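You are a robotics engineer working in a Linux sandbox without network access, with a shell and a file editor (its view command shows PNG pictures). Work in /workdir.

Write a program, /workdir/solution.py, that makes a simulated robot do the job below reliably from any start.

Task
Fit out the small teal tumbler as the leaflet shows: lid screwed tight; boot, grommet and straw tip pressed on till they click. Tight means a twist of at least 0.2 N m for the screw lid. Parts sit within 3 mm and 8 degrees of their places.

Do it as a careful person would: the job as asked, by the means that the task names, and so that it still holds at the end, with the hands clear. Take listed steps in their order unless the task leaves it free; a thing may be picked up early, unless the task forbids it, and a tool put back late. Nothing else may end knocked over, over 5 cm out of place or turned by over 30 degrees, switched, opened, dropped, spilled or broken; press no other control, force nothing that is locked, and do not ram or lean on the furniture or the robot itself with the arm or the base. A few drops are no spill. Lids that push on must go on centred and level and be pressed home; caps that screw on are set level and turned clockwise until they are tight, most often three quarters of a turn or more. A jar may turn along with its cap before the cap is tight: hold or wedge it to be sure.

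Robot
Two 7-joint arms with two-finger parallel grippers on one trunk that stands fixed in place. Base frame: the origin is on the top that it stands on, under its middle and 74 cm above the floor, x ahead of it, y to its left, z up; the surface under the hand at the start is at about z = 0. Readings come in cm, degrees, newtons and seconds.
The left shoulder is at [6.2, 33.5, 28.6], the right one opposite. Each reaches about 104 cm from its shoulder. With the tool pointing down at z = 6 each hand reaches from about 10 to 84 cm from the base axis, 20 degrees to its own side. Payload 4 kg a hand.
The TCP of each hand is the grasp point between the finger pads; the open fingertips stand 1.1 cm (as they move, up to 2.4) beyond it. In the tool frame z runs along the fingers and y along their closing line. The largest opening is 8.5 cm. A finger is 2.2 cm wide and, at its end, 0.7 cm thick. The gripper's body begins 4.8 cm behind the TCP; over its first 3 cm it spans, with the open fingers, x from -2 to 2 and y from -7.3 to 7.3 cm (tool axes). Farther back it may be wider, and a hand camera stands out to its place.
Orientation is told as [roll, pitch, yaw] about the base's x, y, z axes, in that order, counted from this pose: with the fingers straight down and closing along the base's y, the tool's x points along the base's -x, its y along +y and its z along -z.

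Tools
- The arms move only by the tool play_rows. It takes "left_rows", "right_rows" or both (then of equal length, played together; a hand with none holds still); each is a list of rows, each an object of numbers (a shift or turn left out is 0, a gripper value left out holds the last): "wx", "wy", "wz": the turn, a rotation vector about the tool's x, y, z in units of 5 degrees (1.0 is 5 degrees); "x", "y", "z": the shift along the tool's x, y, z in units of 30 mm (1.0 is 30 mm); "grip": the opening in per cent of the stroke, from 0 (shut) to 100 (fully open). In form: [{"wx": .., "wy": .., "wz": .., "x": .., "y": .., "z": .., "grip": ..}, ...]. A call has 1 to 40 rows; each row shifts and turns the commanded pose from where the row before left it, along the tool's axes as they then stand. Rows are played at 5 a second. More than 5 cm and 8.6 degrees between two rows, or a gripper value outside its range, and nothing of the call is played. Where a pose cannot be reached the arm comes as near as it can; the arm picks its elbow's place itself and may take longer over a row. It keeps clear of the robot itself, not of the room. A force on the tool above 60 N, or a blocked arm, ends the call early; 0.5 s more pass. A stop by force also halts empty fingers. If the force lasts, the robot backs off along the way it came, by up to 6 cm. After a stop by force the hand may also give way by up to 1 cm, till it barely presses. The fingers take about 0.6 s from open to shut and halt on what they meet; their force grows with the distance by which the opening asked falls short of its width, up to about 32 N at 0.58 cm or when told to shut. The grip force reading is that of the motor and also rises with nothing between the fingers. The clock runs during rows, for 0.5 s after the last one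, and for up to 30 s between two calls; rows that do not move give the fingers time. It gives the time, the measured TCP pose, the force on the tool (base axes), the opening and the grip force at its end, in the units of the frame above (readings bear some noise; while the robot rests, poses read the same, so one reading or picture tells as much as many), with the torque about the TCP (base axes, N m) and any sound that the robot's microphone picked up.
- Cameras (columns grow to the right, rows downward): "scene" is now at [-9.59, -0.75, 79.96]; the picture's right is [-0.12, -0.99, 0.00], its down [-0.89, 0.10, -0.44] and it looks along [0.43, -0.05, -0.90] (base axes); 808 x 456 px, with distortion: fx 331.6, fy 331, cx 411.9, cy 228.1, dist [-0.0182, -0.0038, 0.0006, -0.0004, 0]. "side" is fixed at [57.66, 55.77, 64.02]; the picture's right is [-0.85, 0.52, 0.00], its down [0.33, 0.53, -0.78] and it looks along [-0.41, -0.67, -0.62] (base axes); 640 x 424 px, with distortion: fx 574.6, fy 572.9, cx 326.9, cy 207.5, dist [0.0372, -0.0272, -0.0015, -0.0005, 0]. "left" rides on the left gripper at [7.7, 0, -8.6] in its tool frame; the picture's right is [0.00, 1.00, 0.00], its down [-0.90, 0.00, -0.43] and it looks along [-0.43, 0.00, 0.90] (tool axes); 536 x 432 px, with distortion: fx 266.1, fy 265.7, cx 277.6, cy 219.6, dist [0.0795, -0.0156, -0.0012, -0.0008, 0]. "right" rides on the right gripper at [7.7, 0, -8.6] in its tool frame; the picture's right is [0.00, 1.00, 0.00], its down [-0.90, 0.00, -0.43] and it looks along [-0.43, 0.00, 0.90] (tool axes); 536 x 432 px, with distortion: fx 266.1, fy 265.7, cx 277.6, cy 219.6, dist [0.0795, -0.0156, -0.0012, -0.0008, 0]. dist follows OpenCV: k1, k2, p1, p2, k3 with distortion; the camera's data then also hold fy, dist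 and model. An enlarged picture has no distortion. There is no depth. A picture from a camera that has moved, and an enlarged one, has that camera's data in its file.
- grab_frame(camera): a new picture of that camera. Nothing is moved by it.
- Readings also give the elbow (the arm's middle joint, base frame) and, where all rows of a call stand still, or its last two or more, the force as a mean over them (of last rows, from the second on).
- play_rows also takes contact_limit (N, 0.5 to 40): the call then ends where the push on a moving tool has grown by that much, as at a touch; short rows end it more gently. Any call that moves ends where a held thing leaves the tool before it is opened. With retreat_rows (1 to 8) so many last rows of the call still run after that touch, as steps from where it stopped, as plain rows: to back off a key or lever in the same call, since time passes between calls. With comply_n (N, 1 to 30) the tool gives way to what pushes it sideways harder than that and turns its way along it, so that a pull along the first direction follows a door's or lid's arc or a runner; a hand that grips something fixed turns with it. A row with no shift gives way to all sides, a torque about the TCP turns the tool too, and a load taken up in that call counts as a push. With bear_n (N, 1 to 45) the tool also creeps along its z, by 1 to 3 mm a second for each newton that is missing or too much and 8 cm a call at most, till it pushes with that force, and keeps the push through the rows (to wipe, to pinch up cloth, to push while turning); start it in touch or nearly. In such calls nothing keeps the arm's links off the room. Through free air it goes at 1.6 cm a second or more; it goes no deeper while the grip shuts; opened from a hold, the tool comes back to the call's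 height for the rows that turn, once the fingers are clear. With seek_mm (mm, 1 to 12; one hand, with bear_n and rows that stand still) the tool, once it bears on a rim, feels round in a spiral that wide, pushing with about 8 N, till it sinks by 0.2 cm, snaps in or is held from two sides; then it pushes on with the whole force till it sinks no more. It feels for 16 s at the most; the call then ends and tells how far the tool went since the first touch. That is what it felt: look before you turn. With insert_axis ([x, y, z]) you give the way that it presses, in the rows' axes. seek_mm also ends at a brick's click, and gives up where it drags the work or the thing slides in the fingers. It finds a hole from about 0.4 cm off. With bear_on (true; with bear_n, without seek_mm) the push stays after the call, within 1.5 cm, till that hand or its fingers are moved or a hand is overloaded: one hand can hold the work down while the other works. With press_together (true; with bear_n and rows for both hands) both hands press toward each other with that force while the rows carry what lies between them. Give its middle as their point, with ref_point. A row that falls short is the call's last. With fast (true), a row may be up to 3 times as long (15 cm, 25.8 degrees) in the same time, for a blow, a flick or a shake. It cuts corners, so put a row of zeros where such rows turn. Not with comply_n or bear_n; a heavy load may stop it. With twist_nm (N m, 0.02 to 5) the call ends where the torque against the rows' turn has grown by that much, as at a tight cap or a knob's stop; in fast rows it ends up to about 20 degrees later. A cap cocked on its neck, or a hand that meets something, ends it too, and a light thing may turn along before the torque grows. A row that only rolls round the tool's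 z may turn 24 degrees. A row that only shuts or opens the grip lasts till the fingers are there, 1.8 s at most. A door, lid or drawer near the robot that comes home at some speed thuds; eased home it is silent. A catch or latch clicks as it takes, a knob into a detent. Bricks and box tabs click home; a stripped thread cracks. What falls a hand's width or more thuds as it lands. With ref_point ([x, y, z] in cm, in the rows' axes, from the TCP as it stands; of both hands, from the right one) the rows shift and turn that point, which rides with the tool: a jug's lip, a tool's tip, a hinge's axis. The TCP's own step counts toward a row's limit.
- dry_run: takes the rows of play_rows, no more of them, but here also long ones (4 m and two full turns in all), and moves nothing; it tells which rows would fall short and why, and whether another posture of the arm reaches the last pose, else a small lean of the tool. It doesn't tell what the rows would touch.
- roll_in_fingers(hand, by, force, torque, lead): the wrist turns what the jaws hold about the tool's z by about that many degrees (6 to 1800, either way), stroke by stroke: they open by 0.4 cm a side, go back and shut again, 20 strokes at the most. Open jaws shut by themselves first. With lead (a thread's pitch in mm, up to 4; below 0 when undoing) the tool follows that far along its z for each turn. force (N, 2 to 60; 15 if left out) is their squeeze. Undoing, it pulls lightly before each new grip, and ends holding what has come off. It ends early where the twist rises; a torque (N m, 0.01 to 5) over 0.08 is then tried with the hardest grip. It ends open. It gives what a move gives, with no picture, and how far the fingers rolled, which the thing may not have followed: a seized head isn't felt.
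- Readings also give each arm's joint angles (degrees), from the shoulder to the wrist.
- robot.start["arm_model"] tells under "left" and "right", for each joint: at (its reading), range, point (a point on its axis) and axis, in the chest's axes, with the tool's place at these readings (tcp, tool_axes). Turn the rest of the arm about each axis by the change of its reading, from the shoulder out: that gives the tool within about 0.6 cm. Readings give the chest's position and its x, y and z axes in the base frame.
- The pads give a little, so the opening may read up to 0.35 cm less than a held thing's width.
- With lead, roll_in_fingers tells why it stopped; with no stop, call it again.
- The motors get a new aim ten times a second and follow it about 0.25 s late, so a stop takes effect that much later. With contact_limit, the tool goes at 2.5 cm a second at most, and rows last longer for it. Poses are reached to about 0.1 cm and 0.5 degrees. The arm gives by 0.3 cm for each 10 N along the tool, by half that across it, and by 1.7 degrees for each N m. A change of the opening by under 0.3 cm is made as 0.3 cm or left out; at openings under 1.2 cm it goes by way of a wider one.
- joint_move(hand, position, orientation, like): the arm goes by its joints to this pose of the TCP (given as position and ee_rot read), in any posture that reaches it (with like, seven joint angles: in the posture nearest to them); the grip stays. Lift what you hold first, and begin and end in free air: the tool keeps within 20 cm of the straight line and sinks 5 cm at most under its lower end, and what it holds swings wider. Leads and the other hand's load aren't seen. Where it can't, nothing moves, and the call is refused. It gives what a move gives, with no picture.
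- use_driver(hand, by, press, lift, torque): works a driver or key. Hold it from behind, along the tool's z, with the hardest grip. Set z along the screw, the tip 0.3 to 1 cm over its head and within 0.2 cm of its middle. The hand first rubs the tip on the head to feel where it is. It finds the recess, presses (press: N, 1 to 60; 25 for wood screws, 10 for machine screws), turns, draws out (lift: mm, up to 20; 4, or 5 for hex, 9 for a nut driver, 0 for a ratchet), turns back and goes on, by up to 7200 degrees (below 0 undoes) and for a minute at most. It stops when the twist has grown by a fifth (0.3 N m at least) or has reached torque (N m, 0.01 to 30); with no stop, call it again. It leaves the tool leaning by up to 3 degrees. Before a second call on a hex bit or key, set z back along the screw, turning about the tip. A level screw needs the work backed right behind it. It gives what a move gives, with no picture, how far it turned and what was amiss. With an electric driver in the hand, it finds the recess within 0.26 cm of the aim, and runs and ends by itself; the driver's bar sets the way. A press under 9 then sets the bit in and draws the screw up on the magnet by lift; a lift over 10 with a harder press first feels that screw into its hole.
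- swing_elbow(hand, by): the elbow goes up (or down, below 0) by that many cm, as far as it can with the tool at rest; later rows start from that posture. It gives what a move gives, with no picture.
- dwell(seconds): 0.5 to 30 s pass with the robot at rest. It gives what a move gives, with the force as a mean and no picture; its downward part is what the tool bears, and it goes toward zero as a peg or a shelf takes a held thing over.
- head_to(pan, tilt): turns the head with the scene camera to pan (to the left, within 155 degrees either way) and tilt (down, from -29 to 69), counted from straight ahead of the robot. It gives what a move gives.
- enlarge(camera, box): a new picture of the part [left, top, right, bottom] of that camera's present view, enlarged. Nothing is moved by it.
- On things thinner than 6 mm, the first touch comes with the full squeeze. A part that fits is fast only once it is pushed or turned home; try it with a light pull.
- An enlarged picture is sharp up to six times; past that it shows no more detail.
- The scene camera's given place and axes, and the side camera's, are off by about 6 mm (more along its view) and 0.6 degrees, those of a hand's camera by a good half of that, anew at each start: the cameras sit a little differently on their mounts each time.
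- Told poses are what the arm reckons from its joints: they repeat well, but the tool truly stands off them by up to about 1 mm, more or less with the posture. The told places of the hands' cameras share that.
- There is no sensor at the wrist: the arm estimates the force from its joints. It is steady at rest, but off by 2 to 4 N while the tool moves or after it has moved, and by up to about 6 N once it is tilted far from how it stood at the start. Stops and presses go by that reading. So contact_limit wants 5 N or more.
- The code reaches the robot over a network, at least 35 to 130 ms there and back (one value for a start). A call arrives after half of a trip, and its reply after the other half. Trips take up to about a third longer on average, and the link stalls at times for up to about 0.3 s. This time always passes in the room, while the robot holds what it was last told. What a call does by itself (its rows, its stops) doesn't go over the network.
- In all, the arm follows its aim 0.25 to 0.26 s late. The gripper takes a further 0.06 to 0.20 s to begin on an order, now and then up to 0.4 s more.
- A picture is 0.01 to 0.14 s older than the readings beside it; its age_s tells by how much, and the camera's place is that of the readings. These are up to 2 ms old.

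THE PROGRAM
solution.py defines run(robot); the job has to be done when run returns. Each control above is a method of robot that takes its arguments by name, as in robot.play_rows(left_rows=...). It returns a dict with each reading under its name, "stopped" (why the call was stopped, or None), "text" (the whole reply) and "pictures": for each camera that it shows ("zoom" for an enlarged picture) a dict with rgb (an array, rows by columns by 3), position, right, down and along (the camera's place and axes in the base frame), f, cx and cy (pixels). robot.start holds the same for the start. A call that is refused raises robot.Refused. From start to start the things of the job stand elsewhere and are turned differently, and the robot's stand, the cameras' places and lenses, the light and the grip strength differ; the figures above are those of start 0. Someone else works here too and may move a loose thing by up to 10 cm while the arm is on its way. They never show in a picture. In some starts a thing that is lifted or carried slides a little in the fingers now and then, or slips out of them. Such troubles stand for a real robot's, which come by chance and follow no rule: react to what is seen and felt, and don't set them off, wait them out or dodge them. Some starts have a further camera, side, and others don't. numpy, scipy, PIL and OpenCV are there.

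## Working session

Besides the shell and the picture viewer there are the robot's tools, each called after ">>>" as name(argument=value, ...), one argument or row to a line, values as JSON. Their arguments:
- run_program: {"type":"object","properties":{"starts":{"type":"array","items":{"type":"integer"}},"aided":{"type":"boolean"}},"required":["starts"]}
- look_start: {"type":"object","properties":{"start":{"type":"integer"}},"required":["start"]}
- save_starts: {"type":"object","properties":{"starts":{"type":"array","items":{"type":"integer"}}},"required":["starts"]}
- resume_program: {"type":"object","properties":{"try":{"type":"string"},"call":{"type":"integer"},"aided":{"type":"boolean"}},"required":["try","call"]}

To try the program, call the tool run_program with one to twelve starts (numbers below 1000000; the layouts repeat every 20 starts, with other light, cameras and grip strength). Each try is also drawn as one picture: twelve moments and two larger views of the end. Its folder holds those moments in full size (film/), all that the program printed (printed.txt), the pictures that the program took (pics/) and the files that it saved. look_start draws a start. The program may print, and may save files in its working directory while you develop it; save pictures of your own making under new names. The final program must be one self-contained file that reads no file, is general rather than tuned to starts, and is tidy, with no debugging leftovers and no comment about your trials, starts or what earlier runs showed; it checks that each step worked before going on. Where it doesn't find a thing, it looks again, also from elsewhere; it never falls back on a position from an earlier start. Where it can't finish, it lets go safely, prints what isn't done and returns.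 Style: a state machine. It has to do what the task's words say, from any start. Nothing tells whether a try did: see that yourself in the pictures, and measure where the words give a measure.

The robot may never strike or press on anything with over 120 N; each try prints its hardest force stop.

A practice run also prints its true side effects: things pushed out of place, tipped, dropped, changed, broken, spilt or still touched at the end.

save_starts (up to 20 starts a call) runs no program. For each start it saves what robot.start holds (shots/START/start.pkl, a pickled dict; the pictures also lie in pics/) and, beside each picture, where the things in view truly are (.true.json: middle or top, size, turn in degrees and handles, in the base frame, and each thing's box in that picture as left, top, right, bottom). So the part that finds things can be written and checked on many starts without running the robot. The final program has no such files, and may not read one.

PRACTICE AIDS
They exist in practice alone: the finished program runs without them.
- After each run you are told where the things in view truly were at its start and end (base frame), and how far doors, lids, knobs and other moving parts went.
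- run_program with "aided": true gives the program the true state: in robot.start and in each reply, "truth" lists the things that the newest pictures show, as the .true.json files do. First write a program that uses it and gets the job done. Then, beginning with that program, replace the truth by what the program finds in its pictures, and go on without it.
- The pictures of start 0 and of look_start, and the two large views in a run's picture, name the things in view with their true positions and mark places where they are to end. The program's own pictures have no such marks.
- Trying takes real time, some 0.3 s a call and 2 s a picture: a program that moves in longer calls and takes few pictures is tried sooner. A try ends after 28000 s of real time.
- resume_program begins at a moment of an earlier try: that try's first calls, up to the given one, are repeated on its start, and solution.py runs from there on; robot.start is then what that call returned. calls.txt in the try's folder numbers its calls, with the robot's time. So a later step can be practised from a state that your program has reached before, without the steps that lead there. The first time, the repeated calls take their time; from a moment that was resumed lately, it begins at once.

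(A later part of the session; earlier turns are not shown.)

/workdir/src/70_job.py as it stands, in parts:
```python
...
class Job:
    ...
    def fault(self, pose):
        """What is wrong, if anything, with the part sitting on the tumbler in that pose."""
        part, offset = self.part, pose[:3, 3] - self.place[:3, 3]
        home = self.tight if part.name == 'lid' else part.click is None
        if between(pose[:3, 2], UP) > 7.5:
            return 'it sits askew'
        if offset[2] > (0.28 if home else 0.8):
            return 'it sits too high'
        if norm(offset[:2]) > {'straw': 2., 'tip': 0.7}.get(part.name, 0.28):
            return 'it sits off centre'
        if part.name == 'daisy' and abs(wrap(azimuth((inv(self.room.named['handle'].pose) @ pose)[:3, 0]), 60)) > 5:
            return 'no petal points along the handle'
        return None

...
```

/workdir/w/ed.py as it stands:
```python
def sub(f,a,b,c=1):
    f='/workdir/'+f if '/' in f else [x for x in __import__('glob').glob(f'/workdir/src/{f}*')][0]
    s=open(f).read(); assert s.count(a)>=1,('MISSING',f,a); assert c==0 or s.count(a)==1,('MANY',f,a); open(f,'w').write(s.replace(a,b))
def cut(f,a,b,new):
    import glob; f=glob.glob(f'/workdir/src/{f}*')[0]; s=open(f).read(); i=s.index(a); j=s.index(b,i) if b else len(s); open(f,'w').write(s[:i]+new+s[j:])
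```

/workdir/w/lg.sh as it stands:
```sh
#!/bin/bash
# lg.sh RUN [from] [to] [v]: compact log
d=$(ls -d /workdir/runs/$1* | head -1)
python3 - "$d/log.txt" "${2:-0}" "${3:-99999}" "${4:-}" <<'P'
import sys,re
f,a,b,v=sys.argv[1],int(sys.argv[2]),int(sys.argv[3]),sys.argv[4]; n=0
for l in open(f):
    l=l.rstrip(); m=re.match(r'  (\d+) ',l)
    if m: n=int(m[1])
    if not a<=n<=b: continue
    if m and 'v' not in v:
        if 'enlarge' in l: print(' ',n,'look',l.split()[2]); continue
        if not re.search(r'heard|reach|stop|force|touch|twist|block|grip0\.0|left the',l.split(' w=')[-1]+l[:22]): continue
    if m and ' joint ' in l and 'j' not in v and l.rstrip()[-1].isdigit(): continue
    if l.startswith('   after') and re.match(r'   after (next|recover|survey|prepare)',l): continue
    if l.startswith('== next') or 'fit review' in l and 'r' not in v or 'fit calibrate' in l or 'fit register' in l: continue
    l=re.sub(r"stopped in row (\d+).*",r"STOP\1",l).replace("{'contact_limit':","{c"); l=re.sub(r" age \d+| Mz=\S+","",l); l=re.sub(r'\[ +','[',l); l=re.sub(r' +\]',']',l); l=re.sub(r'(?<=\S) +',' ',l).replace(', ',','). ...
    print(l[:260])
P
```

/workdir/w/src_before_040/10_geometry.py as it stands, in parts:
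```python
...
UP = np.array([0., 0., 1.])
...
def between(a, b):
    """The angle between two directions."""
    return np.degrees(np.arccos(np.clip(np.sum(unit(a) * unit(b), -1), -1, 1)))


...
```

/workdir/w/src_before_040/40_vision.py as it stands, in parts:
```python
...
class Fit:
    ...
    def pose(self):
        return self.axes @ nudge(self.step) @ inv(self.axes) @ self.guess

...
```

>>> run_program(
  starts=[428,431,432,434,448,451,452,442,443,444,435,440],
  aided=true,
)

```text
start 428: the program ran to its end; ended at 703 s after 457 calls; force stops 0; side effects: none; picture: runs/041_start428/film.png
truly, at the start (base frame, cm): silicone boot middle [22.8, 0.7, 1.3], turned -91.0 degrees; ring handle middle [22.0, 18.0, 5.9], turned -97.0 degrees; seal ring middle [23.7, 27.8, 2.9], turned -97.0 degrees; drinking straw middle [31.3, -25.0, 9.1], turned -95.0 degrees; daisy topper middle [20.7, -19.6, 3.2], turned -95.0 degrees; small teal tumbler middle [37.3, 25.8, 4.6], turned -107.0 degrees; screw lid middle [33.7, -20.4, 2.8], turned 173.0 degrees; straw grommet middle [22.6, -9.8, 1.0], turned -62.0 degrees; straw tip middle [20.2, -25.1, 3.9], turned -95.0 degrees; tumbler leaflet middle [53.1, -4.5, 13.3], turned -88.0 degrees; cup parts board middle [28.4, 20.9, 4.6], turned -97.0 degrees; mica tub middle [61.5, -62.0, 3.5], turned -74.0 degrees; lid parts board middle [26.7, -20.1, 1.7], turned -95.0 degrees
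truly, at the end (base frame, cm): silicone boot middle [23.0, 0.6, 1.3], turned -141.0 degrees; ring handle middle [21.7, 0.2, 8.4], turned -167.0 degrees; seal ring middle [23.0, 0.6, 12.9], turned 170.0 degrees; drinking straw middle [23.0, 0.7, 10.1], turned -91.0 degrees; daisy topper middle [23.0, 0.6, 15.3], turned -105.0 degrees; small teal tumbler middle [23.0, 0.6, 6.8], turned 13.0 degrees; screw lid middle [23.0, 0.6, 12.8], turned 52.0 degrees; straw grommet middle [23.0, 0.6, 14.0], turned -16.0 degrees; straw tip middle [23.0, 0.6, 19.4], turned -138.0 degrees
[457] The tumbler is fitted out.
cpu 71

start 431: the program ran to its end; ended at 762 s after 463 calls; force stops 0; side effects: none; picture: runs/041_start431/film.png
truly, at the start (base frame, cm): silicone boot middle [23.2, -6.4, 1.3], turned -63.0 degrees; ring handle middle [24.9, 8.0, 5.9], turned -79.0 degrees; seal ring middle [23.6, 17.8, 2.9], turned -79.0 degrees; drinking straw middle [30.2, -31.5, 9.1], turned -100.0 degrees; daisy topper middle [20.1, -25.3, 3.2], turned -100.0 degrees; small teal tumbler middle [36.8, 21.1, 4.6], turned -108.0 degrees; screw lid middle [33.9, -19.6, 2.8], turned -175.0 degrees; straw grommet middle [24.1, -15.6, 0.9], turned -32.0 degrees; straw tip middle [19.2, -30.7, 3.9], turned -100.0 degrees; tumbler leaflet middle [56.6, -5.5, 13.3], turned -91.0 degrees; cup parts board middle [30.2, 12.7, 4.6], turned -79.0 degrees; lid parts board middle [26.0, -26.3, 1.7], turned -100.0 degrees; mica tub middle [61.5, -67.0, 3.5], turned -75.0 degrees
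truly, at the end (base frame, cm): silicone boot middle [23.5, -6.5, 1.3], turned -115.0 degrees; ring handle middle [22.0, -6.7, 8.4], turned -171.0 degrees; seal ring middle [23.5, -6.5, 12.9], turned -87.0 degrees; drinking straw middle [23.5, -6.5, 10.1], turned -84.0 degrees; daisy topper middle [23.5, -6.5, 15.3], turned -112.0 degrees; small teal tumbler middle [23.5, -6.5, 6.8], turned -96.0 degrees; screw lid middle [23.5, -6.5, 12.8], turned 49.0 degrees; straw grommet middle [23.5, -6.5, 14.0], turned -163.0 degrees; straw tip middle [23.5, -6.5, 19.3], turned -142.0 degrees
[463] The tumbler is fitted out.
cpu 74

start 432: the program ran to its end; ended at 802 s after 485 calls; force stops 0; side effects: none; picture: runs/041_start432/film.png
truly, at the start (base frame, cm): silicone boot middle [24.6, -0.7, 1.3], turned -91.0 degrees; ring handle middle [27.2, 12.4, 5.9], turned -65.0 degrees; seal ring middle [23.4, 21.6, 2.9], turned -65.0 degrees; drinking straw middle [29.2, -25.1, 9.1], turned -116.0 degrees; daisy topper middle [21.3, -16.2, 3.2], turned -116.0 degrees; small teal tumbler middle [35.5, 13.7, 4.6], turned -55.0 degrees; screw lid middle [35.2, -19.8, 2.8], turned -122.0 degrees; straw grommet middle [31.1, -9.8, 0.9], turned 31.0 degrees; straw tip middle [18.8, -21.1, 3.9], turned -116.0 degrees; tumbler leaflet middle [56.8, -0.9, 13.3], turned -91.0 degrees; mica tub middle [61.5, -62.0, 3.5], turned -74.0 degrees; cup parts board middle [31.1, 18.3, 4.6], turned -65.0 degrees; lid parts board middle [26.7, -18.8, 1.7], turned -116.0 degrees
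truly, at the end (base frame, cm): silicone boot middle [24.6, -1.0, 1.3], turned -136.0 degrees; ring handle middle [23.3, -1.4, 8.4], turned -164.0 degrees; seal ring middle [24.6, -1.0, 12.9], turned -63.0 degrees; drinking straw middle [24.6, -0.9, 10.1], turned -132.0 degrees; daisy topper middle [24.6, -1.0, 15.3], turned -104.0 degrees; small teal tumbler middle [24.6, -1.0, 6.8], turned 115.0 degrees; screw lid middle [24.6, -1.0, 12.8], turned 163.0 degrees; straw grommet middle [24.6, -1.0, 14.0], turned 136.0 degrees; straw tip middle [24.6, -1.0, 19.4], turned -125.0 degrees
[271] grommet: the right arm was stopped: stopped (right hand): the held thing left the tool; the commanded pose is now the measured one
[485] The tumbler is fitted out.
cpu 84

start 434: the program ran to its end; ended at 705 s after 437 calls; force stops 0; side effects: none; picture: runs/041_start434/film.png
truly, at the start (base frame, cm): silicone boot middle [17.1, 11.8, 1.3], turned -70.0 degrees; ring handle middle [18.1, 27.8, 5.9], turned -90.0 degrees; seal ring middle [18.6, 37.7, 2.9], turned -90.0 degrees; drinking straw middle [26.0, -14.2, 9.1], turned -106.0 degrees; daisy topper middle [16.7, -6.8, 3.2], turned -106.0 degrees; small teal tumbler middle [31.1, 26.4, 4.6], turned -61.0 degrees; screw lid middle [30.0, -8.8, 2.8], turned -33.0 degrees; straw grommet middle [18.2, -1.5, 2.0], turned -106.0 degrees; straw tip middle [15.1, -12.1, 3.9], turned -106.0 degrees; tumbler leaflet middle [50.3, 10.4, 13.3], turned -88.0 degrees; mica tub middle [57.5, 65.0, 3.5], turned -104.0 degrees; lid parts board middle [22.4, -8.5, 1.7], turned -106.0 degrees; mica tub middle [55.5, 73.0, 3.5], turned -106.0 degrees; cup parts board middle [24.1, 31.4, 4.6], turned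 -90.0 degrees
truly, at the end (base frame, cm): silicone boot middle [20.9, 8.3, 1.3], turned -122.0 degrees; ring handle middle [19.5, 8.0, 8.4], turned -166.0 degrees; seal ring middle [21.0, 8.4, 12.9], turned -75.0 degrees; drinking straw middle [20.9, 8.4, 10.1], turned -40.0 degrees; daisy topper middle [20.9, 8.3, 15.3], turned -166.0 degrees; small teal tumbler middle [20.9, 8.3, 6.8], turned 14.0 degrees; screw lid middle [20.9, 8.3, 12.8], turned 178.0 degrees; straw grommet middle [20.9, 8.3, 14.0], turned -90.0 degrees; straw tip middle [20.9, 8.3, 19.3], turned -151.0 degrees
[33] boot: it lies elsewhere
[437] The tumbler is fitted out.
cpu 71

start 448: the program ran to its end; ended at 726 s after 455 calls; force stops 0; side effects: none; picture: runs/041_start448/film.png
truly, at the start (base frame, cm): silicone boot middle [22.8, 0.7, 1.3], turned -91.0 degrees; ring handle middle [22.0, 18.0, 5.9], turned -97.0 degrees; seal ring middle [23.7, 27.8, 2.9], turned -97.0 degrees; drinking straw middle [31.3, -25.0, 9.1], turned -95.0 degrees; daisy topper middle [20.7, -19.6, 3.2], turned -95.0 degrees; small teal tumbler middle [37.3, 25.8, 4.6], turned -107.0 degrees; screw lid middle [33.7, -20.4, 2.8], turned 173.0 degrees; straw grommet middle [22.6, -9.8, 1.0], turned -62.0 degrees; straw tip middle [20.2, -25.1, 3.9], turned -95.0 degrees; tumbler leaflet middle [53.1, -4.5, 13.3], turned -88.0 degrees; lid parts board middle [26.7, -20.1, 1.7], turned -95.0 degrees; cup parts board middle [28.4, 20.9, 4.6], turned -97.0 degrees; mica tub middle [61.5, -62.0, 3.5], turned -74.0 degrees
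truly, at the end (base frame, cm): silicone boot middle [22.9, 0.4, 1.3], turned -133.0 degrees; ring handle middle [21.6, 0.0, 8.4], turned -161.0 degrees; seal ring middle [22.9, 0.4, 12.9], turned 164.0 degrees; drinking straw middle [22.9, 0.5, 10.1], turned -61.0 degrees; daisy topper middle [22.9, 0.4, 15.3], turned -101.0 degrees; small teal tumbler middle [22.9, 0.4, 6.8], turned -26.0 degrees; screw lid middle [22.9, 0.4, 12.8], turned 102.0 degrees; straw grommet middle [22.9, 0.4, 14.0], turned -61.0 degrees; straw tip middle [22.9, 0.4, 19.4], turned -106.0 degrees
[455] The tumbler is fitted out.
cpu 71

start 451: the program ran to its end; ended at 863 s after 519 calls; force stops 0; side effects: none; picture: runs/041_start451/film.png
truly, at the start (base frame, cm): silicone boot middle [23.2, -6.4, 1.3], turned -63.0 degrees; ring handle middle [24.9, 8.0, 5.9], turned -79.0 degrees; seal ring middle [23.6, 17.8, 2.9], turned -79.0 degrees; drinking straw middle [30.2, -31.5, 9.1], turned -100.0 degrees; daisy topper middle [20.1, -25.3, 3.2], turned -100.0 degrees; small teal tumbler middle [36.8, 21.1, 4.6], turned -108.0 degrees; screw lid middle [33.9, -19.6, 2.8], turned -175.0 degrees; straw grommet middle [24.1, -15.6, 0.9], turned -32.0 degrees; straw tip middle [19.2, -30.7, 3.9], turned -100.0 degrees; tumbler leaflet middle [56.6, -5.5, 13.3], turned -91.0 degrees; mica tub middle [61.5, -67.0, 3.5], turned -74.0 degrees; cup parts board middle [30.2, 12.7, 4.6], turned -79.0 degrees; lid parts board middle [26.1, -26.3, 1.7], turned -100.0 degrees; purple t-shirt middle [10.1, -74.0, 2.8], its own corners (two of the hem, then the upper outer ends) [[8.3, -80.3, 0.2], [17.0, -77.4, 0.2], [19.7, -74.4, 0.1], [1.9, -78.4, 0.1]], the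 middle of its top edge [12.2, -64.0, 0.2], 20% lying open
truly, at the end (base frame, cm): silicone boot middle [30.1, -3.7, 1.3], turned -120.0 degrees; ring handle middle [28.7, -4.0, 8.4], turned -167.0 degrees; seal ring middle [30.2, -3.7, 12.9], turned -97.0 degrees; drinking straw middle [30.1, -3.6, 10.1], turned -132.0 degrees; daisy topper middle [30.1, -3.7, 15.3], turned -107.0 degrees; small teal tumbler middle [30.1, -3.7, 6.8], turned -88.0 degrees; screw lid middle [30.1, -3.7, 12.8], turned 94.0 degrees; straw grommet middle [30.1, -3.7, 14.0], turned 18.0 degrees; straw tip middle [30.1, -3.7, 19.3], turned -114.0 degrees
[519] The tumbler is fitted out.
cpu 79

start 452: the program ran to its end; ended at 706 s after 444 calls; force stops 0; side effects: none; picture: runs/041_start452/film.png
truly, at the start (base frame, cm): silicone boot middle [24.6, -0.7, 1.3], turned -91.0 degrees; ring handle middle [27.2, 12.4, 5.9], turned -65.0 degrees; seal ring middle [23.4, 21.6, 2.9], turned -65.0 degrees; drinking straw middle [29.2, -25.1, 9.1], turned -116.0 degrees; daisy topper middle [21.3, -16.2, 3.2], turned -116.0 degrees; small teal tumbler middle [35.5, 13.7, 4.6], turned -55.0 degrees; screw lid middle [35.2, -19.8, 2.8], turned -122.0 degrees; straw grommet middle [31.1, -9.8, 0.9], turned 31.0 degrees; straw tip middle [18.8, -21.1, 3.9], turned -116.0 degrees; tumbler leaflet middle [56.8, -0.9, 13.3], turned -91.0 degrees; lid parts board middle [26.7, -18.8, 1.7], turned -116.0 degrees; cup parts board middle [31.1, 18.3, 4.6], turned -65.0 degrees; mica tub middle [61.5, -62.0, 3.5], turned -74.0 degrees
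truly, at the end (base frame, cm): silicone boot middle [24.5, -0.5, 1.3], turned -136.0 degrees; ring handle middle [23.0, -0.8, 8.4], turned -164.0 degrees; seal ring middle [24.5, -0.4, 12.9], turned -66.0 degrees; drinking straw middle [24.5, -0.4, 10.1], turned -56.0 degrees; daisy topper middle [24.4, -0.5, 15.3], turned -104.0 degrees; small teal tumbler middle [24.5, -0.5, 6.8], turned -164.0 degrees; screw lid middle [24.5, -0.5, 12.8], turned 119.0 degrees; straw grommet middle [24.5, -0.5, 14.0], turned 94.0 degrees; straw tip middle [24.5, -0.4, 19.3], turned -166.0 degrees
[444] The tumbler is fitted out.
cpu 68

start 442: the program ran to its end; ended at 695 s after 442 calls; force stops 0; side effects: none; picture: runs/041_start442/film.png
truly, at the start (base frame, cm): silicone boot middle [27.3, -13.4, 1.3], turned -86.0 degrees; ring handle middle [26.4, 9.2, 5.9], turned -98.0 degrees; seal ring middle [28.3, 19.0, 2.9], turned -98.0 degrees; drinking straw middle [39.5, -34.4, 9.1], turned -87.0 degrees; daisy topper middle [28.3, -30.6, 3.2], turned -87.0 degrees; small teal tumbler middle [40.0, 1.9, 4.6], turned -100.0 degrees; screw lid middle [36.7, -21.4, 2.8], turned -123.0 degrees; straw grommet middle [27.9, -25.1, 2.0], turned -87.0 degrees; straw tip middle [28.6, -36.1, 3.9], turned -87.0 degrees; tumbler leaflet middle [59.0, -11.0, 13.3], turned -90.0 degrees; lid parts board middle [34.2, -30.2, 1.7], turned -87.0 degrees; cup parts board middle [32.9, 12.0, 4.6], turned -98.0 degrees
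truly, at the end (base frame, cm): silicone boot middle [28.0, -14.1, 1.3], turned -131.0 degrees; ring handle middle [26.5, -14.5, 8.4], turned -165.0 degrees; seal ring middle [27.9, -14.1, 12.9], turned -155.0 degrees; drinking straw middle [27.9, -14.1, 10.1], turned -73.0 degrees; daisy topper middle [28.0, -14.1, 15.3], turned -104.0 degrees; small teal tumbler middle [28.0, -14.1, 6.8], turned 163.0 degrees; screw lid middle [28.0, -14.1, 12.8], turned 91.0 degrees; straw grommet middle [28.0, -14.1, 14.0], turned -106.0 degrees; straw tip middle [28.0, -14.0, 19.3], turned -22.0 degrees
[442] The tumbler is fitted out.
cpu 66

start 443: the program ran to its end; ended at 755 s after 466 calls; force stops 0; side effects: none; picture: runs/041_start443/film.png
truly, at the start (base frame, cm): silicone boot middle [18.8, -4.2, 1.3], turned -89.0 degrees; ring handle middle [20.4, 12.2, 5.9], turned -86.0 degrees; seal ring middle [20.2, 22.1, 2.9], turned -86.0 degrees; drinking straw middle [28.6, -28.1, 9.1], turned -106.0 degrees; daisy topper middle [19.2, -20.9, 3.2], turned -106.0 degrees; small teal tumbler middle [35.3, 10.7, 4.6], turned -6.0 degrees; screw lid middle [36.0, -15.7, 2.2], turned -9.0 degrees; straw grommet middle [20.7, -15.6, 2.0], turned -106.0 degrees; straw tip middle [17.7, -26.2, 3.9], turned -106.0 degrees; tumbler leaflet middle [51.0, -2.1, 13.3], turned -92.0 degrees; mica tub middle [56.5, -67.0, 3.5], turned -75.0 degrees; cup parts board middle [26.1, 16.2, 4.6], turned -86.0 degrees
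truly, at the end (base frame, cm): silicone boot middle [18.9, -4.4, 1.3], turned -132.0 degrees; ring handle middle [17.5, -4.9, 8.4], turned -161.0 degrees; seal ring middle [18.8, -4.4, 12.9], turned -70.0 degrees; drinking straw middle [18.9, -4.3, 10.1], turned -2.0 degrees; daisy topper middle [18.9, -4.4, 15.3], turned -100.0 degrees; small teal tumbler middle [18.9, -4.4, 6.8], turned -115.0 degrees; screw lid middle [18.9, -4.4, 12.8], turned -64.0 degrees; straw grommet middle [18.9, -4.4, 14.0], turned -90.0 degrees; straw tip middle [18.9, -4.3, 19.3], turned -149.0 degrees
[466] The tumbler is fitted out.
cpu 74

start 444: the program ran to its end; ended at 841 s after 516 calls; force stops 0; side effects: none; picture: runs/041_start444/film.png
truly, at the start (base frame, cm): silicone boot middle [24.0, -10.7, 1.3], turned -70.0 degrees; ring handle middle [23.5, 5.2, 5.9], turned -87.0 degrees; seal ring middle [23.5, 15.1, 2.9], turned -87.0 degrees; drinking straw middle [34.9, -33.9, 9.1], turned -85.0 degrees; daisy topper middle [23.6, -30.3, 3.2], turned -85.0 degrees; small teal tumbler middle [32.6, 11.7, 4.6], turned -78.0 degrees; screw lid middle [31.8, -19.8, 2.4], turned 68.0 degrees; straw grommet middle [25.7, -19.9, 0.8], turned -159.0 degrees; straw tip middle [24.0, -35.8, 3.9], turned -85.0 degrees; tumbler leaflet middle [53.2, -10.2, 13.3], turned -91.0 degrees; mica tub middle [61.5, -72.0, 3.5], turned -75.0 degrees; cup parts board middle [29.3, 9.1, 4.6], turned -87.0 degrees; lid parts board middle [29.5, -29.8, 1.7], turned -85.0 degrees
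truly, at the end (base frame, cm): silicone boot middle [28.3, -7.4, 1.3], turned -110.0 degrees; ring handle middle [26.9, -7.8, 8.4], turned -167.0 degrees; seal ring middle [28.3, -7.5, 12.9], turned -149.0 degrees; drinking straw middle [28.2, -7.4, 10.1], turned 20.0 degrees; daisy topper middle [28.2, -7.4, 15.3], turned 14.0 degrees; small teal tumbler middle [28.3, -7.4, 6.8], turned 177.0 degrees; screw lid middle [28.3, -7.4, 12.8], turned -128.0 degrees; straw grommet middle [28.3, -7.4, 14.0], turned -158.0 degrees; straw tip middle [28.2, -7.5, 19.3], turned -24.0 degrees
[403] daisy: it sits too high
[416] daisy: it sits too high
[516] The tumbler is fitted out.
cpu 75

start 435: the program ran to its end; ended at 851 s after 531 calls; force stops 0; side effects: none; picture: runs/041_start435/film.png
truly, at the start (base frame, cm): silicone boot middle [23.5, 1.7, 1.3], turned -112.0 degrees; ring handle middle [26.7, 14.2, 5.9], turned -82.0 degrees; seal ring middle [25.8, 24.1, 2.9], turned -82.0 degrees; drinking straw middle [33.8, -23.5, 9.1], turned -94.0 degrees; daisy topper middle [23.2, -18.2, 3.2], turned -94.0 degrees; small teal tumbler middle [36.1, 19.7, 4.6], turned 91.0 degrees; screw lid middle [36.2, -11.9, 2.8], turned 176.0 degrees; straw grommet middle [22.9, -5.7, 0.8], turned 177.0 degrees; straw tip middle [22.8, -23.7, 3.9], turned -94.0 degrees; tumbler leaflet middle [56.0, -0.6, 13.3], turned -89.0 degrees; cup parts board middle [32.1, 18.7, 4.6], turned -82.0 degrees; lid parts board middle [29.2, -18.6, 1.7], turned -94.0 degrees; mica tub middle [61.5, -62.0, 3.5], turned -74.0 degrees
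truly, at the end (base frame, cm): silicone boot middle [32.7, 2.7, 1.3], turned -132.0 degrees; ring handle middle [31.1, 2.4, 8.4], turned -169.0 degrees; seal ring middle [32.7, 2.7, 12.9], turned -120.0 degrees; drinking straw middle [32.6, 2.7, 10.1], turned -152.0 degrees; daisy topper middle [32.7, 2.7, 15.3], turned -109.0 degrees; small teal tumbler middle [32.7, 2.7, 6.8], turned 129.0 degrees; screw lid middle [32.7, 2.7, 12.8], turned -8.0 degrees; straw grommet middle [32.7, 2.7, 14.0], turned 84.0 degrees; straw tip middle [32.6, 2.7, 19.3], turned -137.0 degrees
[204] lid: it catches on the way in
[216] lid: it catches on the way in
[322] grommet: joint_move was refused: it found no way there; nothing moved
[336] grommet: joint_move was refused: it found no way there; nothing moved
[529] The tumbler is fitted out.
cpu 93

start 440: the program ran to its end; ended at 717 s after 437 calls; force stops 0; side effects: none; picture: runs/041_start440/film.png
truly, at the start (base frame, cm): silicone boot middle [21.5, -1.5, 1.3], turned -82.0 degrees; ring handle middle [23.3, 15.6, 5.9], turned -69.0 degrees; seal ring middle [20.3, 25.0, 2.9], turned -69.0 degrees; drinking straw middle [32.9, -24.4, 9.1], turned -108.0 degrees; daisy topper middle [23.8, -16.8, 3.2], turned -108.0 degrees; small teal tumbler middle [35.5, 17.6, 4.6], turned -57.0 degrees; screw lid middle [32.1, -15.8, 2.8], turned -73.0 degrees; straw grommet middle [25.4, -11.6, 2.0], turned -108.0 degrees; straw tip middle [22.1, -22.1, 3.9], turned -108.0 degrees; tumbler leaflet middle [54.3, -0.3, 13.3], turned -91.0 degrees; cup parts board middle [27.6, 21.1, 4.6], turned -69.0 degrees; lid parts board middle [29.5, -18.6, 1.7], turned -108.0 degrees; mica tub middle [61.5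, -62.0, 3.5], turned -75.0 degrees
truly, at the end (base frame, cm): silicone boot middle [21.3, -1.6, 1.3], turned -122.0 degrees; ring handle middle [20.0, -2.0, 8.4], turned -162.0 degrees; seal ring middle [21.3, -1.6, 12.9], turned -95.0 degrees; drinking straw middle [21.4, -1.7, 10.1], turned -73.0 degrees; daisy topper middle [21.3, -1.6, 15.3], turned -102.0 degrees; small teal tumbler middle [21.3, -1.6, 6.8], turned -162.0 degrees; screw lid middle [21.3, -1.6, 12.8], turned -157.0 degrees; straw grommet middle [21.3, -1.6, 14.0], turned -102.0 degrees; straw tip middle [21.3, -1.6, 19.4], turned -76.0 degrees
[368] daisy: it sits too high
[437] The tumbler is fitted out.
cpu 76
```

```bash
cd /workdir; w/lg.sh 041_start435 300 360 vj | cut -c1-230 | grep -v "settled\|survey 0\|  fit "
```

```text
  300 l joint t=489.2 p=[44.74,22.31,27.66] r=[20.6,55.4,96.0] F=[-1.4,-0.2,0.5] w=7.84 T[32.5,2.4,12.8]/0 T[32.5,2.4,6.8]/0
  301 l joint t=492.1 p=[41.25,36.49,38.28] r=[22.0,23.6,131.6] F=[-1.0,-0.2,0.0] w=7.84 T[32.5,2.4,12.8]/0 T[32.5,2.4,6.8]/0
  302 l joint t=495.1 p=[34.02,44.97,46.95] r=[0.1,-0.1,-179.9] F=[-0.3,-0.2,-0.3] w=7.84 T[32.5,2.4,12.8]/0 T[32.5,2.4,6.8]/0
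   after tighten cpu 1.1: lid at [32.7 2.47 12.85] err [0.2 0.07 0.05] tilt 0.0/0
== check lid [302]
  303 l joint t=498.0 p=[41.97,34.31,38.92] r=[0.5,2.0,151.9] F=[-0.5,0.0,0.7] w=7.84 T[32.5,2.4,12.8]/0 T[32.5,2.4,6.8]/0
  304 l joint t=500.4 p=[42.62,17.85,29.19] r=[0.4,1.9,121.9] F=[-0.4,0.4,1.1] w=7.84 T[32.5,2.4,12.8]/0 T[32.5,2.4,6.8]/0
  305 l joint t=502.9 p=[32.67,2.46,18.76] r=[0.2,0.0,90.1] F=[-0.6,0.8,1.3] w=7.84 T[32.5,2.4,12.8]/0 T[32.5,2.4,6.8]/0
  306 l grip8.5 t=503.9 p=[32.67,2.45,18.75] r=[0.2,0.0,90.1] F=[-0.6,0.9,1.3] w=8.51 T[32.5,2.4,12.8]/0 T[32.5,2.4,6.8]/0
  307 enlarge left [187,144,365,287]
     look_on_cup lid at [32.48 2.2 12.88] err [-0.02 -0.2 0.08] tilt 0.2/0
   after check cpu 0.6: lid at [32.47 2.21 12.85] err [-0.03 -0.19 0.05] tilt 0.0/0
== inspect grommet [307]
  308 l joint t=505.8 p=[28.28,-1.92,18.88] r=[-0.2,-0.1,75.4] F=[0.8,0.9,-0.4] w=8.51 T[22.9,-5.7,0.8]/180 T[32.5,2.4,6.8]/0
  309 l joint t=507.3 p=[22.6,-5.05,8.97] r=[0.1,0.2,60.0] F=[0.0,0.8,0.4] w=8.51 T[22.9,-5.7,0.8]/180 T[32.5,2.4,6.8]/0
  310 l grip8.5 t=508.1 p=[22.62,-5.04,9.0] r=[0.1,0.2,60.1] F=[0.1,0.9,0.4] w=8.51 T[22.9,-5.7,0.8]/180 T[32.5,2.4,6.8]/0
  311 enlarge left [164,101,408,297]
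     look_for 0.56 grommet at [22.76 -5.87 0.81] err [-0.14 -0.17 0.01] tilt 179.9/180
  312 enlarge left [225,168,315,240]
     look_for 0.55 grommet at [22.77 -5.84 0.75] err [-0.13 -0.14 -0.05] tilt 179.8/180
   after inspect cpu 3.4: grommet at [22.77 -5.85 0.76] err [-0.13 -0.15 -0.04] tilt 180.0/180
== pick grommet [312]
  313 l grip2.7 t=513.6 p=[22.62,-5.04,8.99] r=[0.1,0.2,60.1] F=[0.1,0.9,0.5] w=2.69 T[22.9,-5.7,0.8]/180 T[32.5,2.4,6.8]/0
  314 l joint t=514.6 p=[22.79,-5.85,5.37] r=[0.0,-0.1,61.9] F=[0.3,-1.2,0.7] w=2.69 T[22.9,-5.7,0.8]/180 T[32.5,2.4,6.8]/0
  315 enlarge left [188,165,367,309]
  316 l n2 t=515.8 p=[22.81,-5.86,5.42] r=[-0.1,-0.1,61.9] F=[0.0,-1.4,0.8] w=2.69 T[22.9,-5.7,0.8]/180 T[32.5,2.4,6.8]/0
  317 l n5 t=517.4 p=[22.8,-5.87,3.42] r=[-0.1,-0.1,61.9] F=[-0.9,-1.0,1.5] w=2.69 T[22.9,-5.7,0.8]/180 T[32.5,2.4,6.8]/0 {c 7}
  318 l grip0.0 t=518.5 p=[22.81,-5.88,3.46] r=[-0.2,-0.1,61.9] F=[-0.6,-1.4,3.0] w=0.84 T[22.9,-5.7,0.8]/176 T[32.5,2.4,6.8]/0
  319 l n9 t=520.9 p=[22.79,-5.87,7.42] r=[-0.2,-0.1,61.9] F=[-1.3,-0.2,0.6] w=0.84 T[22.9,-5.7,4.7]/177 T[32.5,2.4,6.8]/0 {c 15}
   after pick cpu 1.3: grommet at [22.77 -5.85 4.76] err [-0.13 -0.15 0.06] tilt 179.9/177
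== hand_over grommet [319]
  320 enlarge left [189,184,367,328]
  321 l joint t=526.3 p=[22.82,-5.89,25.44] r=[-0.2,0.1,61.8] F=[0.0,-0.2,-0.5] w=0.84 T[22.9,-5.7,22.7]/177 T[32.5,2.4,6.8]/0
  322 l joint t=529.2 p=[17.68,9.83,20.23] r=[63.9,9.4,98.9] F=[-0.5,1.3,-0.3] w=0.84 T[15.3,9.4,19.1]/112 T[32.5,2.4,6.8]/0
   REFUSED joint_move {hand: left,position: [35.9,13.2,24.3],orientation: [100.8,12.1,-178.4],like: [-19.5,59.8,0.0,128.0,-68.6,97.8,109.7]} [array([11.3,41.2,-17.1,110.6,-27.5,83.5,74.4]),array([-92.4,4.4,-74.3,75.3,4.3,103.5,19.
   after hand_over cpu 3.1: grommet at [15.08 9.34 19.02] err [-0.22 -0.06 -0.08] tilt 110.5/112
!! grommet: joint_move was refused: it found no way there; nothing moved
== recover grommet [322]
  323 l grip0.0 t=530.0 p=[17.68,9.82,20.22] r=[63.8,9.4,98.9] F=[-0.6,1.2,-0.3] w=0.84 T[15.3,9.4,19.0]/113 T[32.5,2.4,6.8]/0
  324 r grip8.5 t=531.0 p=[33.98,-44.97,46.98] r=[-0.1,0.0,-180.0] F=[0.9,0.6,1.0] w=8.51 T[15.3,9.4,19.0]/113 T[32.5,2.4,6.8]/0
== survey grommet [324]
  325 l joint t=533.4 p=[30.69,18.91,28.3] r=[46.2,7.3,117.7] F=[-0.9,0.7,1.5] w=0.84 T[29.0,17.9,26.4]/133 T[32.5,2.4,6.8]/0
  326 l joint t=535.7 p=[36.09,33.0,37.39] r=[23.9,1.5,144.7] F=[-1.6,-0.4,-0.1] w=0.84 T[35.3,32.2,34.9]/156 T[32.5,2.4,6.8]/0
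  327 l joint t=537.9 p=[33.97,44.98,47.03] r=[0.1,-0.1,-179.9] F=[-0.3,-0.3,0.4] w=0.84 T[33.8,45.0,44.3]/179 T[32.5,2.4,6.8]/0
  328 head_to
  329 grab_frame scene
  330 enlarge scene [136,0,687,310]
  331 enlarge left [310,57,503,212]
  332 enlarge right [58,76,241,224]
  333 enlarge scene [162,128,479,307]
  334 enlarge scene [344,128,662,307]
== line_up grommet [334]
   after line_up cpu 0.0: grommet at [33.86 44.9 44.11] err [0.06 -0.1 -0.19] tilt 174.6/179
== hand_over grommet [334]
  335 enlarge left [189,183,367,327]
  336 l joint t=551.6 p=[31.13,23.76,37.98] r=[73.1,-25.6,164.7] F=[-2.1,2.1,-0.1] w=0.84 T[30.0,21.4,37.3]/105 T[32.5,2.4,6.8]/0
   REFUSED joint_move {hand: left,position: [36.5,9.1,27.7],orientation: [150.1,-78.2,126.5],like: [-13.5,54.5,0.0,137.1,-80.8,98.5,17.5]} [array([-51.8,29.3,-35.7,106. ,-38.3,101.5,18.9]),array([-92.4,4.5,-74.3,75.3,4.3,103.5,19.
   after hand_over cpu 2.7: grommet at [29.85 21.21 37.39] err [-0.15 -0.19 0.09] tilt 101.6/105
!! grommet: joint_move was refused: it found no way there; nothing moved
== recover grommet [336]
  337 l grip0.0 t=552.5 p=[31.14,23.78,37.98] r=[73.0,-25.6,164.8] F=[-2.1,2.1,-0.2] w=0.84 T[30.0,21.4,37.3]/105 T[32.5,2.4,6.8]/0
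  338 r grip8.5 t=553.3 p=[33.98,-44.97,46.98] r=[-0.1,0.0,-180.0] F=[0.9,0.5,0.9] w=8.51 T[30.0,21.4,37.3]/105 T[32.5,2.4,6.8]/0
== survey grommet [338]
  339 l joint t=556.8 p=[33.93,44.99,47.01] r=[0.1,0.1,179.8] F=[0.0,0.1,0.5] w=0.84 T[33.8,45.0,44.2]/179 T[32.5,2.4,6.8]/0
  340 head_to
  341 grab_frame scene
  342 enlarge scene [125,0,781,370]
  343 enlarge left [310,57,504,212]
  344 enlarge right [58,76,241,224]
  345 enlarge scene [214,116,521,289]
  346 enlarge scene [389,150,710,331]
== line_up grommet [346]
   after line_up cpu 0.0: grommet at [33.67 44.92 44.09] err [-0.13 -0.08 -0.11] tilt 175.6/179
== hand_over grommet [346]
  347 enlarge left [189,185,367,329]
  348 l joint t=570.7 p=[35.43,24.31,40.09] r=[44.1,-1.3,169.2] F=[-2.1,1.5,0.5] w=0.81 T[34.9,22.5,38.1]/136 T[32.5,2.4,6.8]/0
  349 l joint t=573.2 p=[34.43,8.42,40.18] r=[79.5,-21.2,170.4] F=[-1.7,2.3,1.1] w=0.81 T[33.6,5.8,39.8]/100 T[32.5,2.4,6.8]/0
  350 l joint t=575.6 p=[33.84,-0.98,31.02] r=[82.8,-59.0,-174.9] F=[-1.6,1.2,0.9] w=0.81 T[33.7,-3.7,31.0]/94 T[32.5,2.4,6.8]/0
  351 r grip3.5 t=577.0 p=[33.98,-44.97,46.97] r=[-0.1,0.0,-180.0] F=[0.7,0.6,0.9] w=3.47 T[33.7,-3.7,31.0]/94 T[32.5,2.4,6.8]/0
  352 r joint t=579.6 p=[33.47,-25.47,36.24] r=[-57.8,11.9,-158.0] F=[-1.1,0.4,0.5] w=3.47 T[33.7,-3.7,31.0]/94 T[32.5,2.4,6.8]/0
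  353 r joint t=582.2 p=[33.91,-11.33,30.8] r=[-92.0,1.7,-177.9] F=[-1.7,0.6,1.9] w=3.47 T[33.7,-3.7,31.0]/94 T[32.5,2.4,6.8]/0
  354 enlarge right [188,146,367,290]
  355 r n2 t=583.4 p=[33.73,-9.11,30.78] r=[-92.1,1.7,-178.3] F=[-2.0,0.7,0.5] w=3.47 T[33.7,-3.7,31.0]/94 T[32.5,2.4,6.8]/0
  356 r n8 t=585.6 p=[33.7,-6.08,30.89] r=[-92.0,1.7,-178.3] F=[-1.4,0.1,-0.5] w=3.47 T[33.7,-3.7,31.0]/94 T[32.5,2.4,6.8]/0 {c 8}
  357 r grip0.0 t=586.7 p=[33.71,-6.09,30.88] r=[-92.0,1.3,-178.3] F=[-1.1,0.2,-0.3] w=1.57 T[33.7,-3.7,31.0]/94 T[32.5,2.4,6.8]/0
  358 l grip2.7 t=587.7 p=[33.85,-0.96,31.01] r=[83.0,-59.2,-175.2] F=[-1.4,0.8,0.9] w=2.69 T[33.7,-3.7,31.0]/95 T[32.5,2.4,6.8]/0
  359 l n6 t=589.5 p=[33.97,5.01,31.38] r=[83.0,-59.2,-175.1] F=[-2.4,0.6,0.1] w=2.69 T[33.7,-3.7,31.0]/95 T[32.5,2.4,6.8]/0
   after hand_over cpu 3.2: grommet at [33.6 -3.63 30.99] err [-0.1 0.07 -0.01] tilt 92.2/95
== line_up grommet [359]
  360 l joint t=592.5 p=[33.55,19.99,38.12] r=[58.4,-12.4,172.1] F=[-1.3,-0.1,0.7] w=2.69 T[33.7,-3.7,31.0]/95 T[32.5,2.4,6.8]/0
```

```bash
cd /workdir; w/lg.sh 041_start444 384 430 v | cut -c1-170 | grep -v "settled\|survey 0"; echo; w/lg.sh 041_start440 355 376 v | cut -c1-170
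```

```text
  384 l n7 t=619.1 p=[28.24,-7.66,17.67] r=[0.2,-0.1,73.2] F=[0.1,-1.0,1.0] w=3.51 T[28.3,-7.5,15.9]/2 T[28.2,-7.4,6.8]/0 {c 6.0}
  385 l n7 t=621.1 p=[28.27,-7.73,17.0] r=[0.2,-0.1,73.2] F=[0.1,-0.7,1.9] w=3.51 T[28.3,-7.6,15.3]/2 T[28.3,-7.4,6.8]/0 {c 6.0} STOP7
  386 l n4 t=622.4 p=[28.28,-7.75,17.0] r=[0.1,0.0,73.2] F=[0.5,-0.6,1.3] w=3.51 T[28.3,-7.6,15.3]/2 T[28.3,-7.5,6.8]/0 {c 6.0} STOP3
  387 l grip5.1 t=623.3 p=[28.28,-7.75,16.99] r=[0.1,-0.1,73.2] F=[0.7,-1.0,0.3] w=5.07 T[28.3,-7.6,15.3]/0 T[28.3,-7.4,6.8]/0
  388 l n8 t=625.5 p=[28.27,-7.75,23.29] r=[0.0,0.0,73.2] F=[-0.7,-0.3,0.1] w=5.07 T[28.3,-7.6,15.3]/0 T[28.3,-7.4,6.8]/0
   after insert cpu 0.0: daisy at [28.22 -7.61 15.25] err [-0.08 -0.01 -0.05] tilt 0.0/0
== check daisy [388]
  395 r grip8.5 t=641.1 p=[28.22,-7.6,23.97] r=[0.0,0.2,-89.9] F=[1.9,0.8,0.3] w=8.52 T[28.3,-7.6,15.3]/0 T[28.3,-7.4,6.8]/0
  396 enlarge right [187,143,366,287]
     fit cup_shift score 0.65 shown 0.64 step [-0.06 0.46 0.] [0.01 0. 0.]
  402 l grip8.5 t=656.4 p=[28.15,-7.12,23.96] r=[0.2,0.0,59.9] F=[-0.3,-0.1,-0.7] w=8.52 T[28.3,-7.6,15.3]/0 T[28.3,-7.4,6.8]/0
  403 enlarge left [191,105,369,248]
     fit cup_shift score 0.81 shown 0.76 step [0.05 -0.5 -0.] [0. -0.01 0.]
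     fit <genexpr>:daisy score 0.69 shown 0.84 step [-0.03 -0.12 0.34] [0.51 0.03 0.23]
     fit <genexpr>:daisy score 0.73 shown 0.83 step [-0.02 -0.27 -0.] [0.67 0.17 0.27]
     look_on_cup daisy at [28.13 -7.27 15.59] err [-0.17 0.33 0.29] tilt 0.5/0
!! daisy: it sits too high
   after check cpu 2.0: daisy at [28.16 -7.15 15.25] err [-0.14 0.45 -0.05] tilt 0.0/0
== check daisy [403]
  410 r grip8.5 t=672.9 p=[28.19,-7.14,23.98] r=[-0.2,0.0,-89.9] F=[0.6,0.7,-0.2] w=8.52 T[28.3,-7.6,15.3]/0 T[28.3,-7.4,6.8]/0
  411 enlarge right [187,143,366,286]
     fit cup_shift score 0.58 shown 0.60 step [-0.02 -0. 0.] [0.01 0. 0.]
  415 r grip8.5 t=681.9 p=[26.67,-8.61,23.56] r=[0.0,-24.8,44.9] F=[0.7,0.8,0.9] w=8.52 T[28.3,-7.6,15.3]/0 T[28.3,-7.4,6.8]/0
  416 enlarge right [187,65,365,209]
     fit cup_shift score 0.66 shown 0.63 step [-0.06 -0.41 -0.] [-0.01 -0.01 -0.]
     fit <genexpr>:daisy score 0.69 shown 0.85 step [-0.02 -0.11 0.34] [0.54 0.08 0.16]
     fit <genexpr>:daisy score 0.73 shown 0.83 step [-0.01 -0.28 -0.02] [0.33 0.09 0.29]
     look_on_cup daisy at [28.12 -7.26 15.59] err [-0.18 0.34 0.29] tilt 0.5/0
!! daisy: it sits too high
   after check cpu 1.7: daisy at [28.12 -7.26 15.59] err [-0.18 0.34 0.29] tilt 0.5/0
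== pick daisy [416]
  417 r grip5.1 t=684.1 p=[26.67,-8.61,23.56] r=[0.0,-24.7,44.9] F=[0.7,0.9,0.8] w=5.13 T[28.3,-7.6,15.3]/0 T[28.3,-7.4,6.8]/0
  423 enlarge right [187,169,366,313]
     fit pick:daisy score 0.67 shown 0.85 step [0.16 -0.25 -0.37] [-0.44 -0.33 0.12]
  424 r n2 t=698.5 p=[28.26,-7.48,19.75] r=[-0.2,0.1,-166.4] F=[0.4,0.2,2.2] w=5.13 T[28.3,-7.6,15.3]/0 T[28.3,-7.4,6.8]/0
  425 r n7 t=700.5 p=[28.27,-7.52,16.89] r=[-0.2,0.1,-166.4] F=[1.1,1.3,2.1] w=5.13 T[28.3,-7.6,15.3]/0 T[28.3,-7.4,6.8]/0 {c 7}
  426 r grip0.0 t=701.8 p=[28.28,-7.52,16.89] r=[-0.2,0.1,-166.4] F=[0.9,1.2,2.2] w=3.51 T[28.3,-7.5,15.3]/1 T[28.3,-7.4,6.8]/0
  427 r n16 t=705.6 p=[28.2,-7.51,24.3] r=[-0.2,0.1,-166.5] F=[0.6,-0.2,1.0] w=3.51 T[28.2,-7.5,22.7]/1 T[28.3,-7.4,6.8]/0 {c 15}
   after pick cpu 0.3: daisy at [28.21 -7.51 22.63] err [0.01 -0.01 -0.07] tilt 0.3/1
== line_up daisy [427]

  359 r grip8.5 t=596.4 p=[21.1,-1.57,24.0] r=[0.0,0.2,-119.8] F=[2.1,0.7,0.5] w=8.52 T[21.2,-1.7,15.3]/0 T[21.3,-1.6,6.8]/0
  360 enlarge right [191,145,370,288]
     fit cup_shift score 0.53 shown 0.65 step [0.31 0.13 0.] [0.01 0. -0.]
  367 l grip8.5 t=612.6 p=[21.39,-1.41,23.96] r=[-0.1,-0.2,60.1] F=[-0.7,-0.8,0.8] w=8.48 T[21.2,-1.7,15.3]/0 T[21.3,-1.6,6.8]/0
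  368 enlarge left [193,104,372,247]
     fit cup_shift score 0.83 shown 0.72 step [-0.24 -0.23 -0.] [-0.02 -0.01 -0.]
     fit <genexpr>:daisy score 0.43 shown 0.85 step [-0.08 -0. 0.29] [0.14 0.02 0.19]
     fit <genexpr>:daisy score 0.43 shown 0.85 step [-0.1 -0.06 0.14] [0.67 -0.03 0.1]
     look_on_cup daisy at [21.31 -1.42 15.54] err [0.11 0.28 0.24] tilt 0.1/0
!! daisy: it sits too high
   after check cpu 6.6: daisy at [21.38 -1.42 15.25] err [0.18 0.28 -0.05] tilt 0.0/0
== check daisy [368]
  371 l grip8.5 t=624.2 p=[21.34,-1.43,24.0] r=[-0.2,0.0,-0.1] F=[-0.1,0.2,1.1] w=8.48 T[21.2,-1.7,15.3]/0 T[21.3,-1.6,6.8]/0
  372 enlarge left [189,144,368,287]
     fit cup_shift score 0.77 shown 0.63 step [-0.3 -0.09 -0.] [-0.03 -0. -0.]
  375 l grip8.5 t=630.2 p=[21.12,-1.56,23.98] r=[0.0,-0.2,59.8] F=[0.9,0.4,1.0] w=8.48 T[21.2,-1.7,15.3]/0 T[21.3,-1.6,6.8]/0
  376 enlarge left [194,104,372,248]
     fit cup_shift score 0.82 shown 0.69 step [0.03 -0.15 0.] [-0.03 -0.01 -0.]
     fit <genexpr>:daisy score 0.64 shown 0.86 step [-0.06 -0.07 -0.11] [0.07 -0.12 0.43]
     fit <genexpr>:daisy score 0.65 shown 0.86 step [-0.1 -0.07 -0.01] [0.12 -0.05 0.36]
     look_on_cup daisy at [21.03 -1.58 15.14] err [-0.17 0.12 -0.16] tilt 0.1/0
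   after check cpu 1.8: daisy at [21.09 -1.51 15.25] err [-0.11 0.19 -0.05] tilt 0.0/0
== inspect tip [376]
```

```bash
cd /workdir; python3 - <<'P'
exec(open('w/ed.py').read())
sub('70','''        if between(pose[:3, 2], UP) > 7.5:
            return 'it sits askew'
        if offset[2] > (0.28 if home else 0.8):
            return 'it sits too high'
        if norm(offset[:2]) > {'straw': 2., 'tip': 0.7}.get(part.name, 0.28):
''','''        play = {'straw': 2., 'daisy': 0.45, 'tip': 0.7}.get(part.name, 0.28)      # the straw may still lean
        if between(pose[:3, 2], UP) > 7.5:
            return 'it sits askew'
        if offset[2] > (min(play, 0.45) if home else 0.8):
            return 'it sits too high'
        if norm(offset[:2]) > play:
''')
P
grep -h REFUSED runs/0[2-4]*/log.txt | sed 's/.*hand.: .\(left\|right\).*like.: \(\[[^]]*\]\).*/\1 \2/' | head -20; sed -n 1,58p src/20_kinematics.py; python3 - <<'P'
import glob,re,numpy as np
P
```

```text
right [-12.7, 70.8, -14.4, 117.9, -73.9, 81.8, 122.4]
left [-45.3, 37.1, -50.9, 108.7, -71.7, 81.3, -57.2]
left [0.4, 43.5, -27.0, 126.1, -74.9, 82.4, 25.4]
left [-21.9, -34.8, 57.1, 45.0, -94.8, 74.7, 23.2]
right [29.9, -58.3, 30.7, 42.3, -25.4, 114.8, 97.5]
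left [-19.5, 59.8, 0.0, 128.0, -68.6, 97.8, 109.7]
left [-13.5, 54.5, 0.0, 137.1, -80.8, 98.5, 17.5]
# --------------------------------------------------------------------------- the arms' build

SIDES = {'left': 1., 'right': -1.}
UPPER_ARM, FOREARM, HAND = 42.08, 31.45, 30.95
JOINT_RANGE = np.array([175., 126., 175., 145., 175., 117., 175.])
JOINT_RESERVE = np.array([25., 15., 25., 8., 25., 12., 25.])
SWINGS = np.arange(-45., 76., 15.)      # of the elbow, outward about the shoulder-wrist line
STROKE = 8.5
PAD_WIDTH, PAD_LENGTH, PAD_THICKNESS = 2.2, 3.75, 0.7


def shoulder(side):
    return np.array([6., 33. * SIDES[side], 28.58])


def forward(side, joints):
    """Elbow, wrist and tool pose for joint angles."""
    s, q = SIDES[side], np.moveaxis(joints, -1, 0)
    upper = shift(*shoulder(side)) @ turn('z', -s * q[0]) @ turn('y', q[1])
    upper = upper @ shift(0, 1.18 * s, UPPER_ARM)
    fore = upper @ turn('z', s * q[2]) @ turn('y', q[3]) @ shift(0, -1.28 * s, FOREARM)
    tool = fore @ turn('z', s * q[4]) @ turn('y', q[5]) @ turn('z', s * q[6] + 180)
    return upper[..., :3, 3], fore[..., :3, 3], tool @ shift(z=HAND)


def inverse(side, tool, swing):
    """Joint angles, elbow up, for tool poses and swings of the elbow."""
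    s, swing = SIDES[side], np.radians(swing)[..., None]
    wrist = tool[..., :3, 3] - HAND * tool[..., :3, 2] - shoulder(side) + 0 * swing
    reach = wrist
    for _ in range(3):
        along = unit(reach)
        length = np.clip(norm(reach, axis=-1, keepdims=True),
                         15., UPPER_ARM + FOREARM - 0.01)
        lift = np.arccos((UPPER_ARM ** 2 + length ** 2 - FOREARM ** 2) / (2 * UPPER_ARM * length))
        up = unit(UP - along * along[..., 2:])
        across = np.cos(swing) * up + np.sin(swing) * s * np.cross(up, along)
        upper = np.cos(lift) * along + np.sin(lift) * across
        q1, q2 = azimuth(upper), between(upper, UP)
        first = turn('z', q1) @ turn('y', q2)
        fore = np.einsum('...ji,...j->...i', first[..., :3, :3], along * length - UPPER_ARM * upper)
        q3, q4 = azimuth(fore), between(fore, UP)
        second = first @ turn('z', q3) @ turn('y', q4)
        reach = wrist - 1.18 * s * first[..., :3, 1] + 1.28 * s * second[..., :3, 1]
    rest = np.swapaxes(second[..., :3, :3], -1, -2) @ tool[..., :3, :3]
    q5, q6 = azimuth(rest[..., 2]), between(rest[..., 2], UP)
    q7 = np.degrees(np.arctan2(-rest[..., 2, 1], rest[..., 2, 0]))
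    return np.stack([-s * q1, q2, s * q3, q4, s * q5, q6, s * q7], -1)


def strain(joints):
    """A cost that grows toward the joints' stops and the singular postures."""
    room = JOINT_RANGE - np.abs(joints)
    cost = np.sum(np.maximum(0, 1 - room / JOINT_RESERVE) ** 2, -1)
    for joint, least in ((1, 25.), (3, 45.), (5, 20.)):
        cost = cost + 2 * np.maximum(0, 1 - joints[..., joint] / least) ** 2
    return np.where((room.min(-1) < 2) | (joints[..., 3] < 15), np.inf, cost)
```

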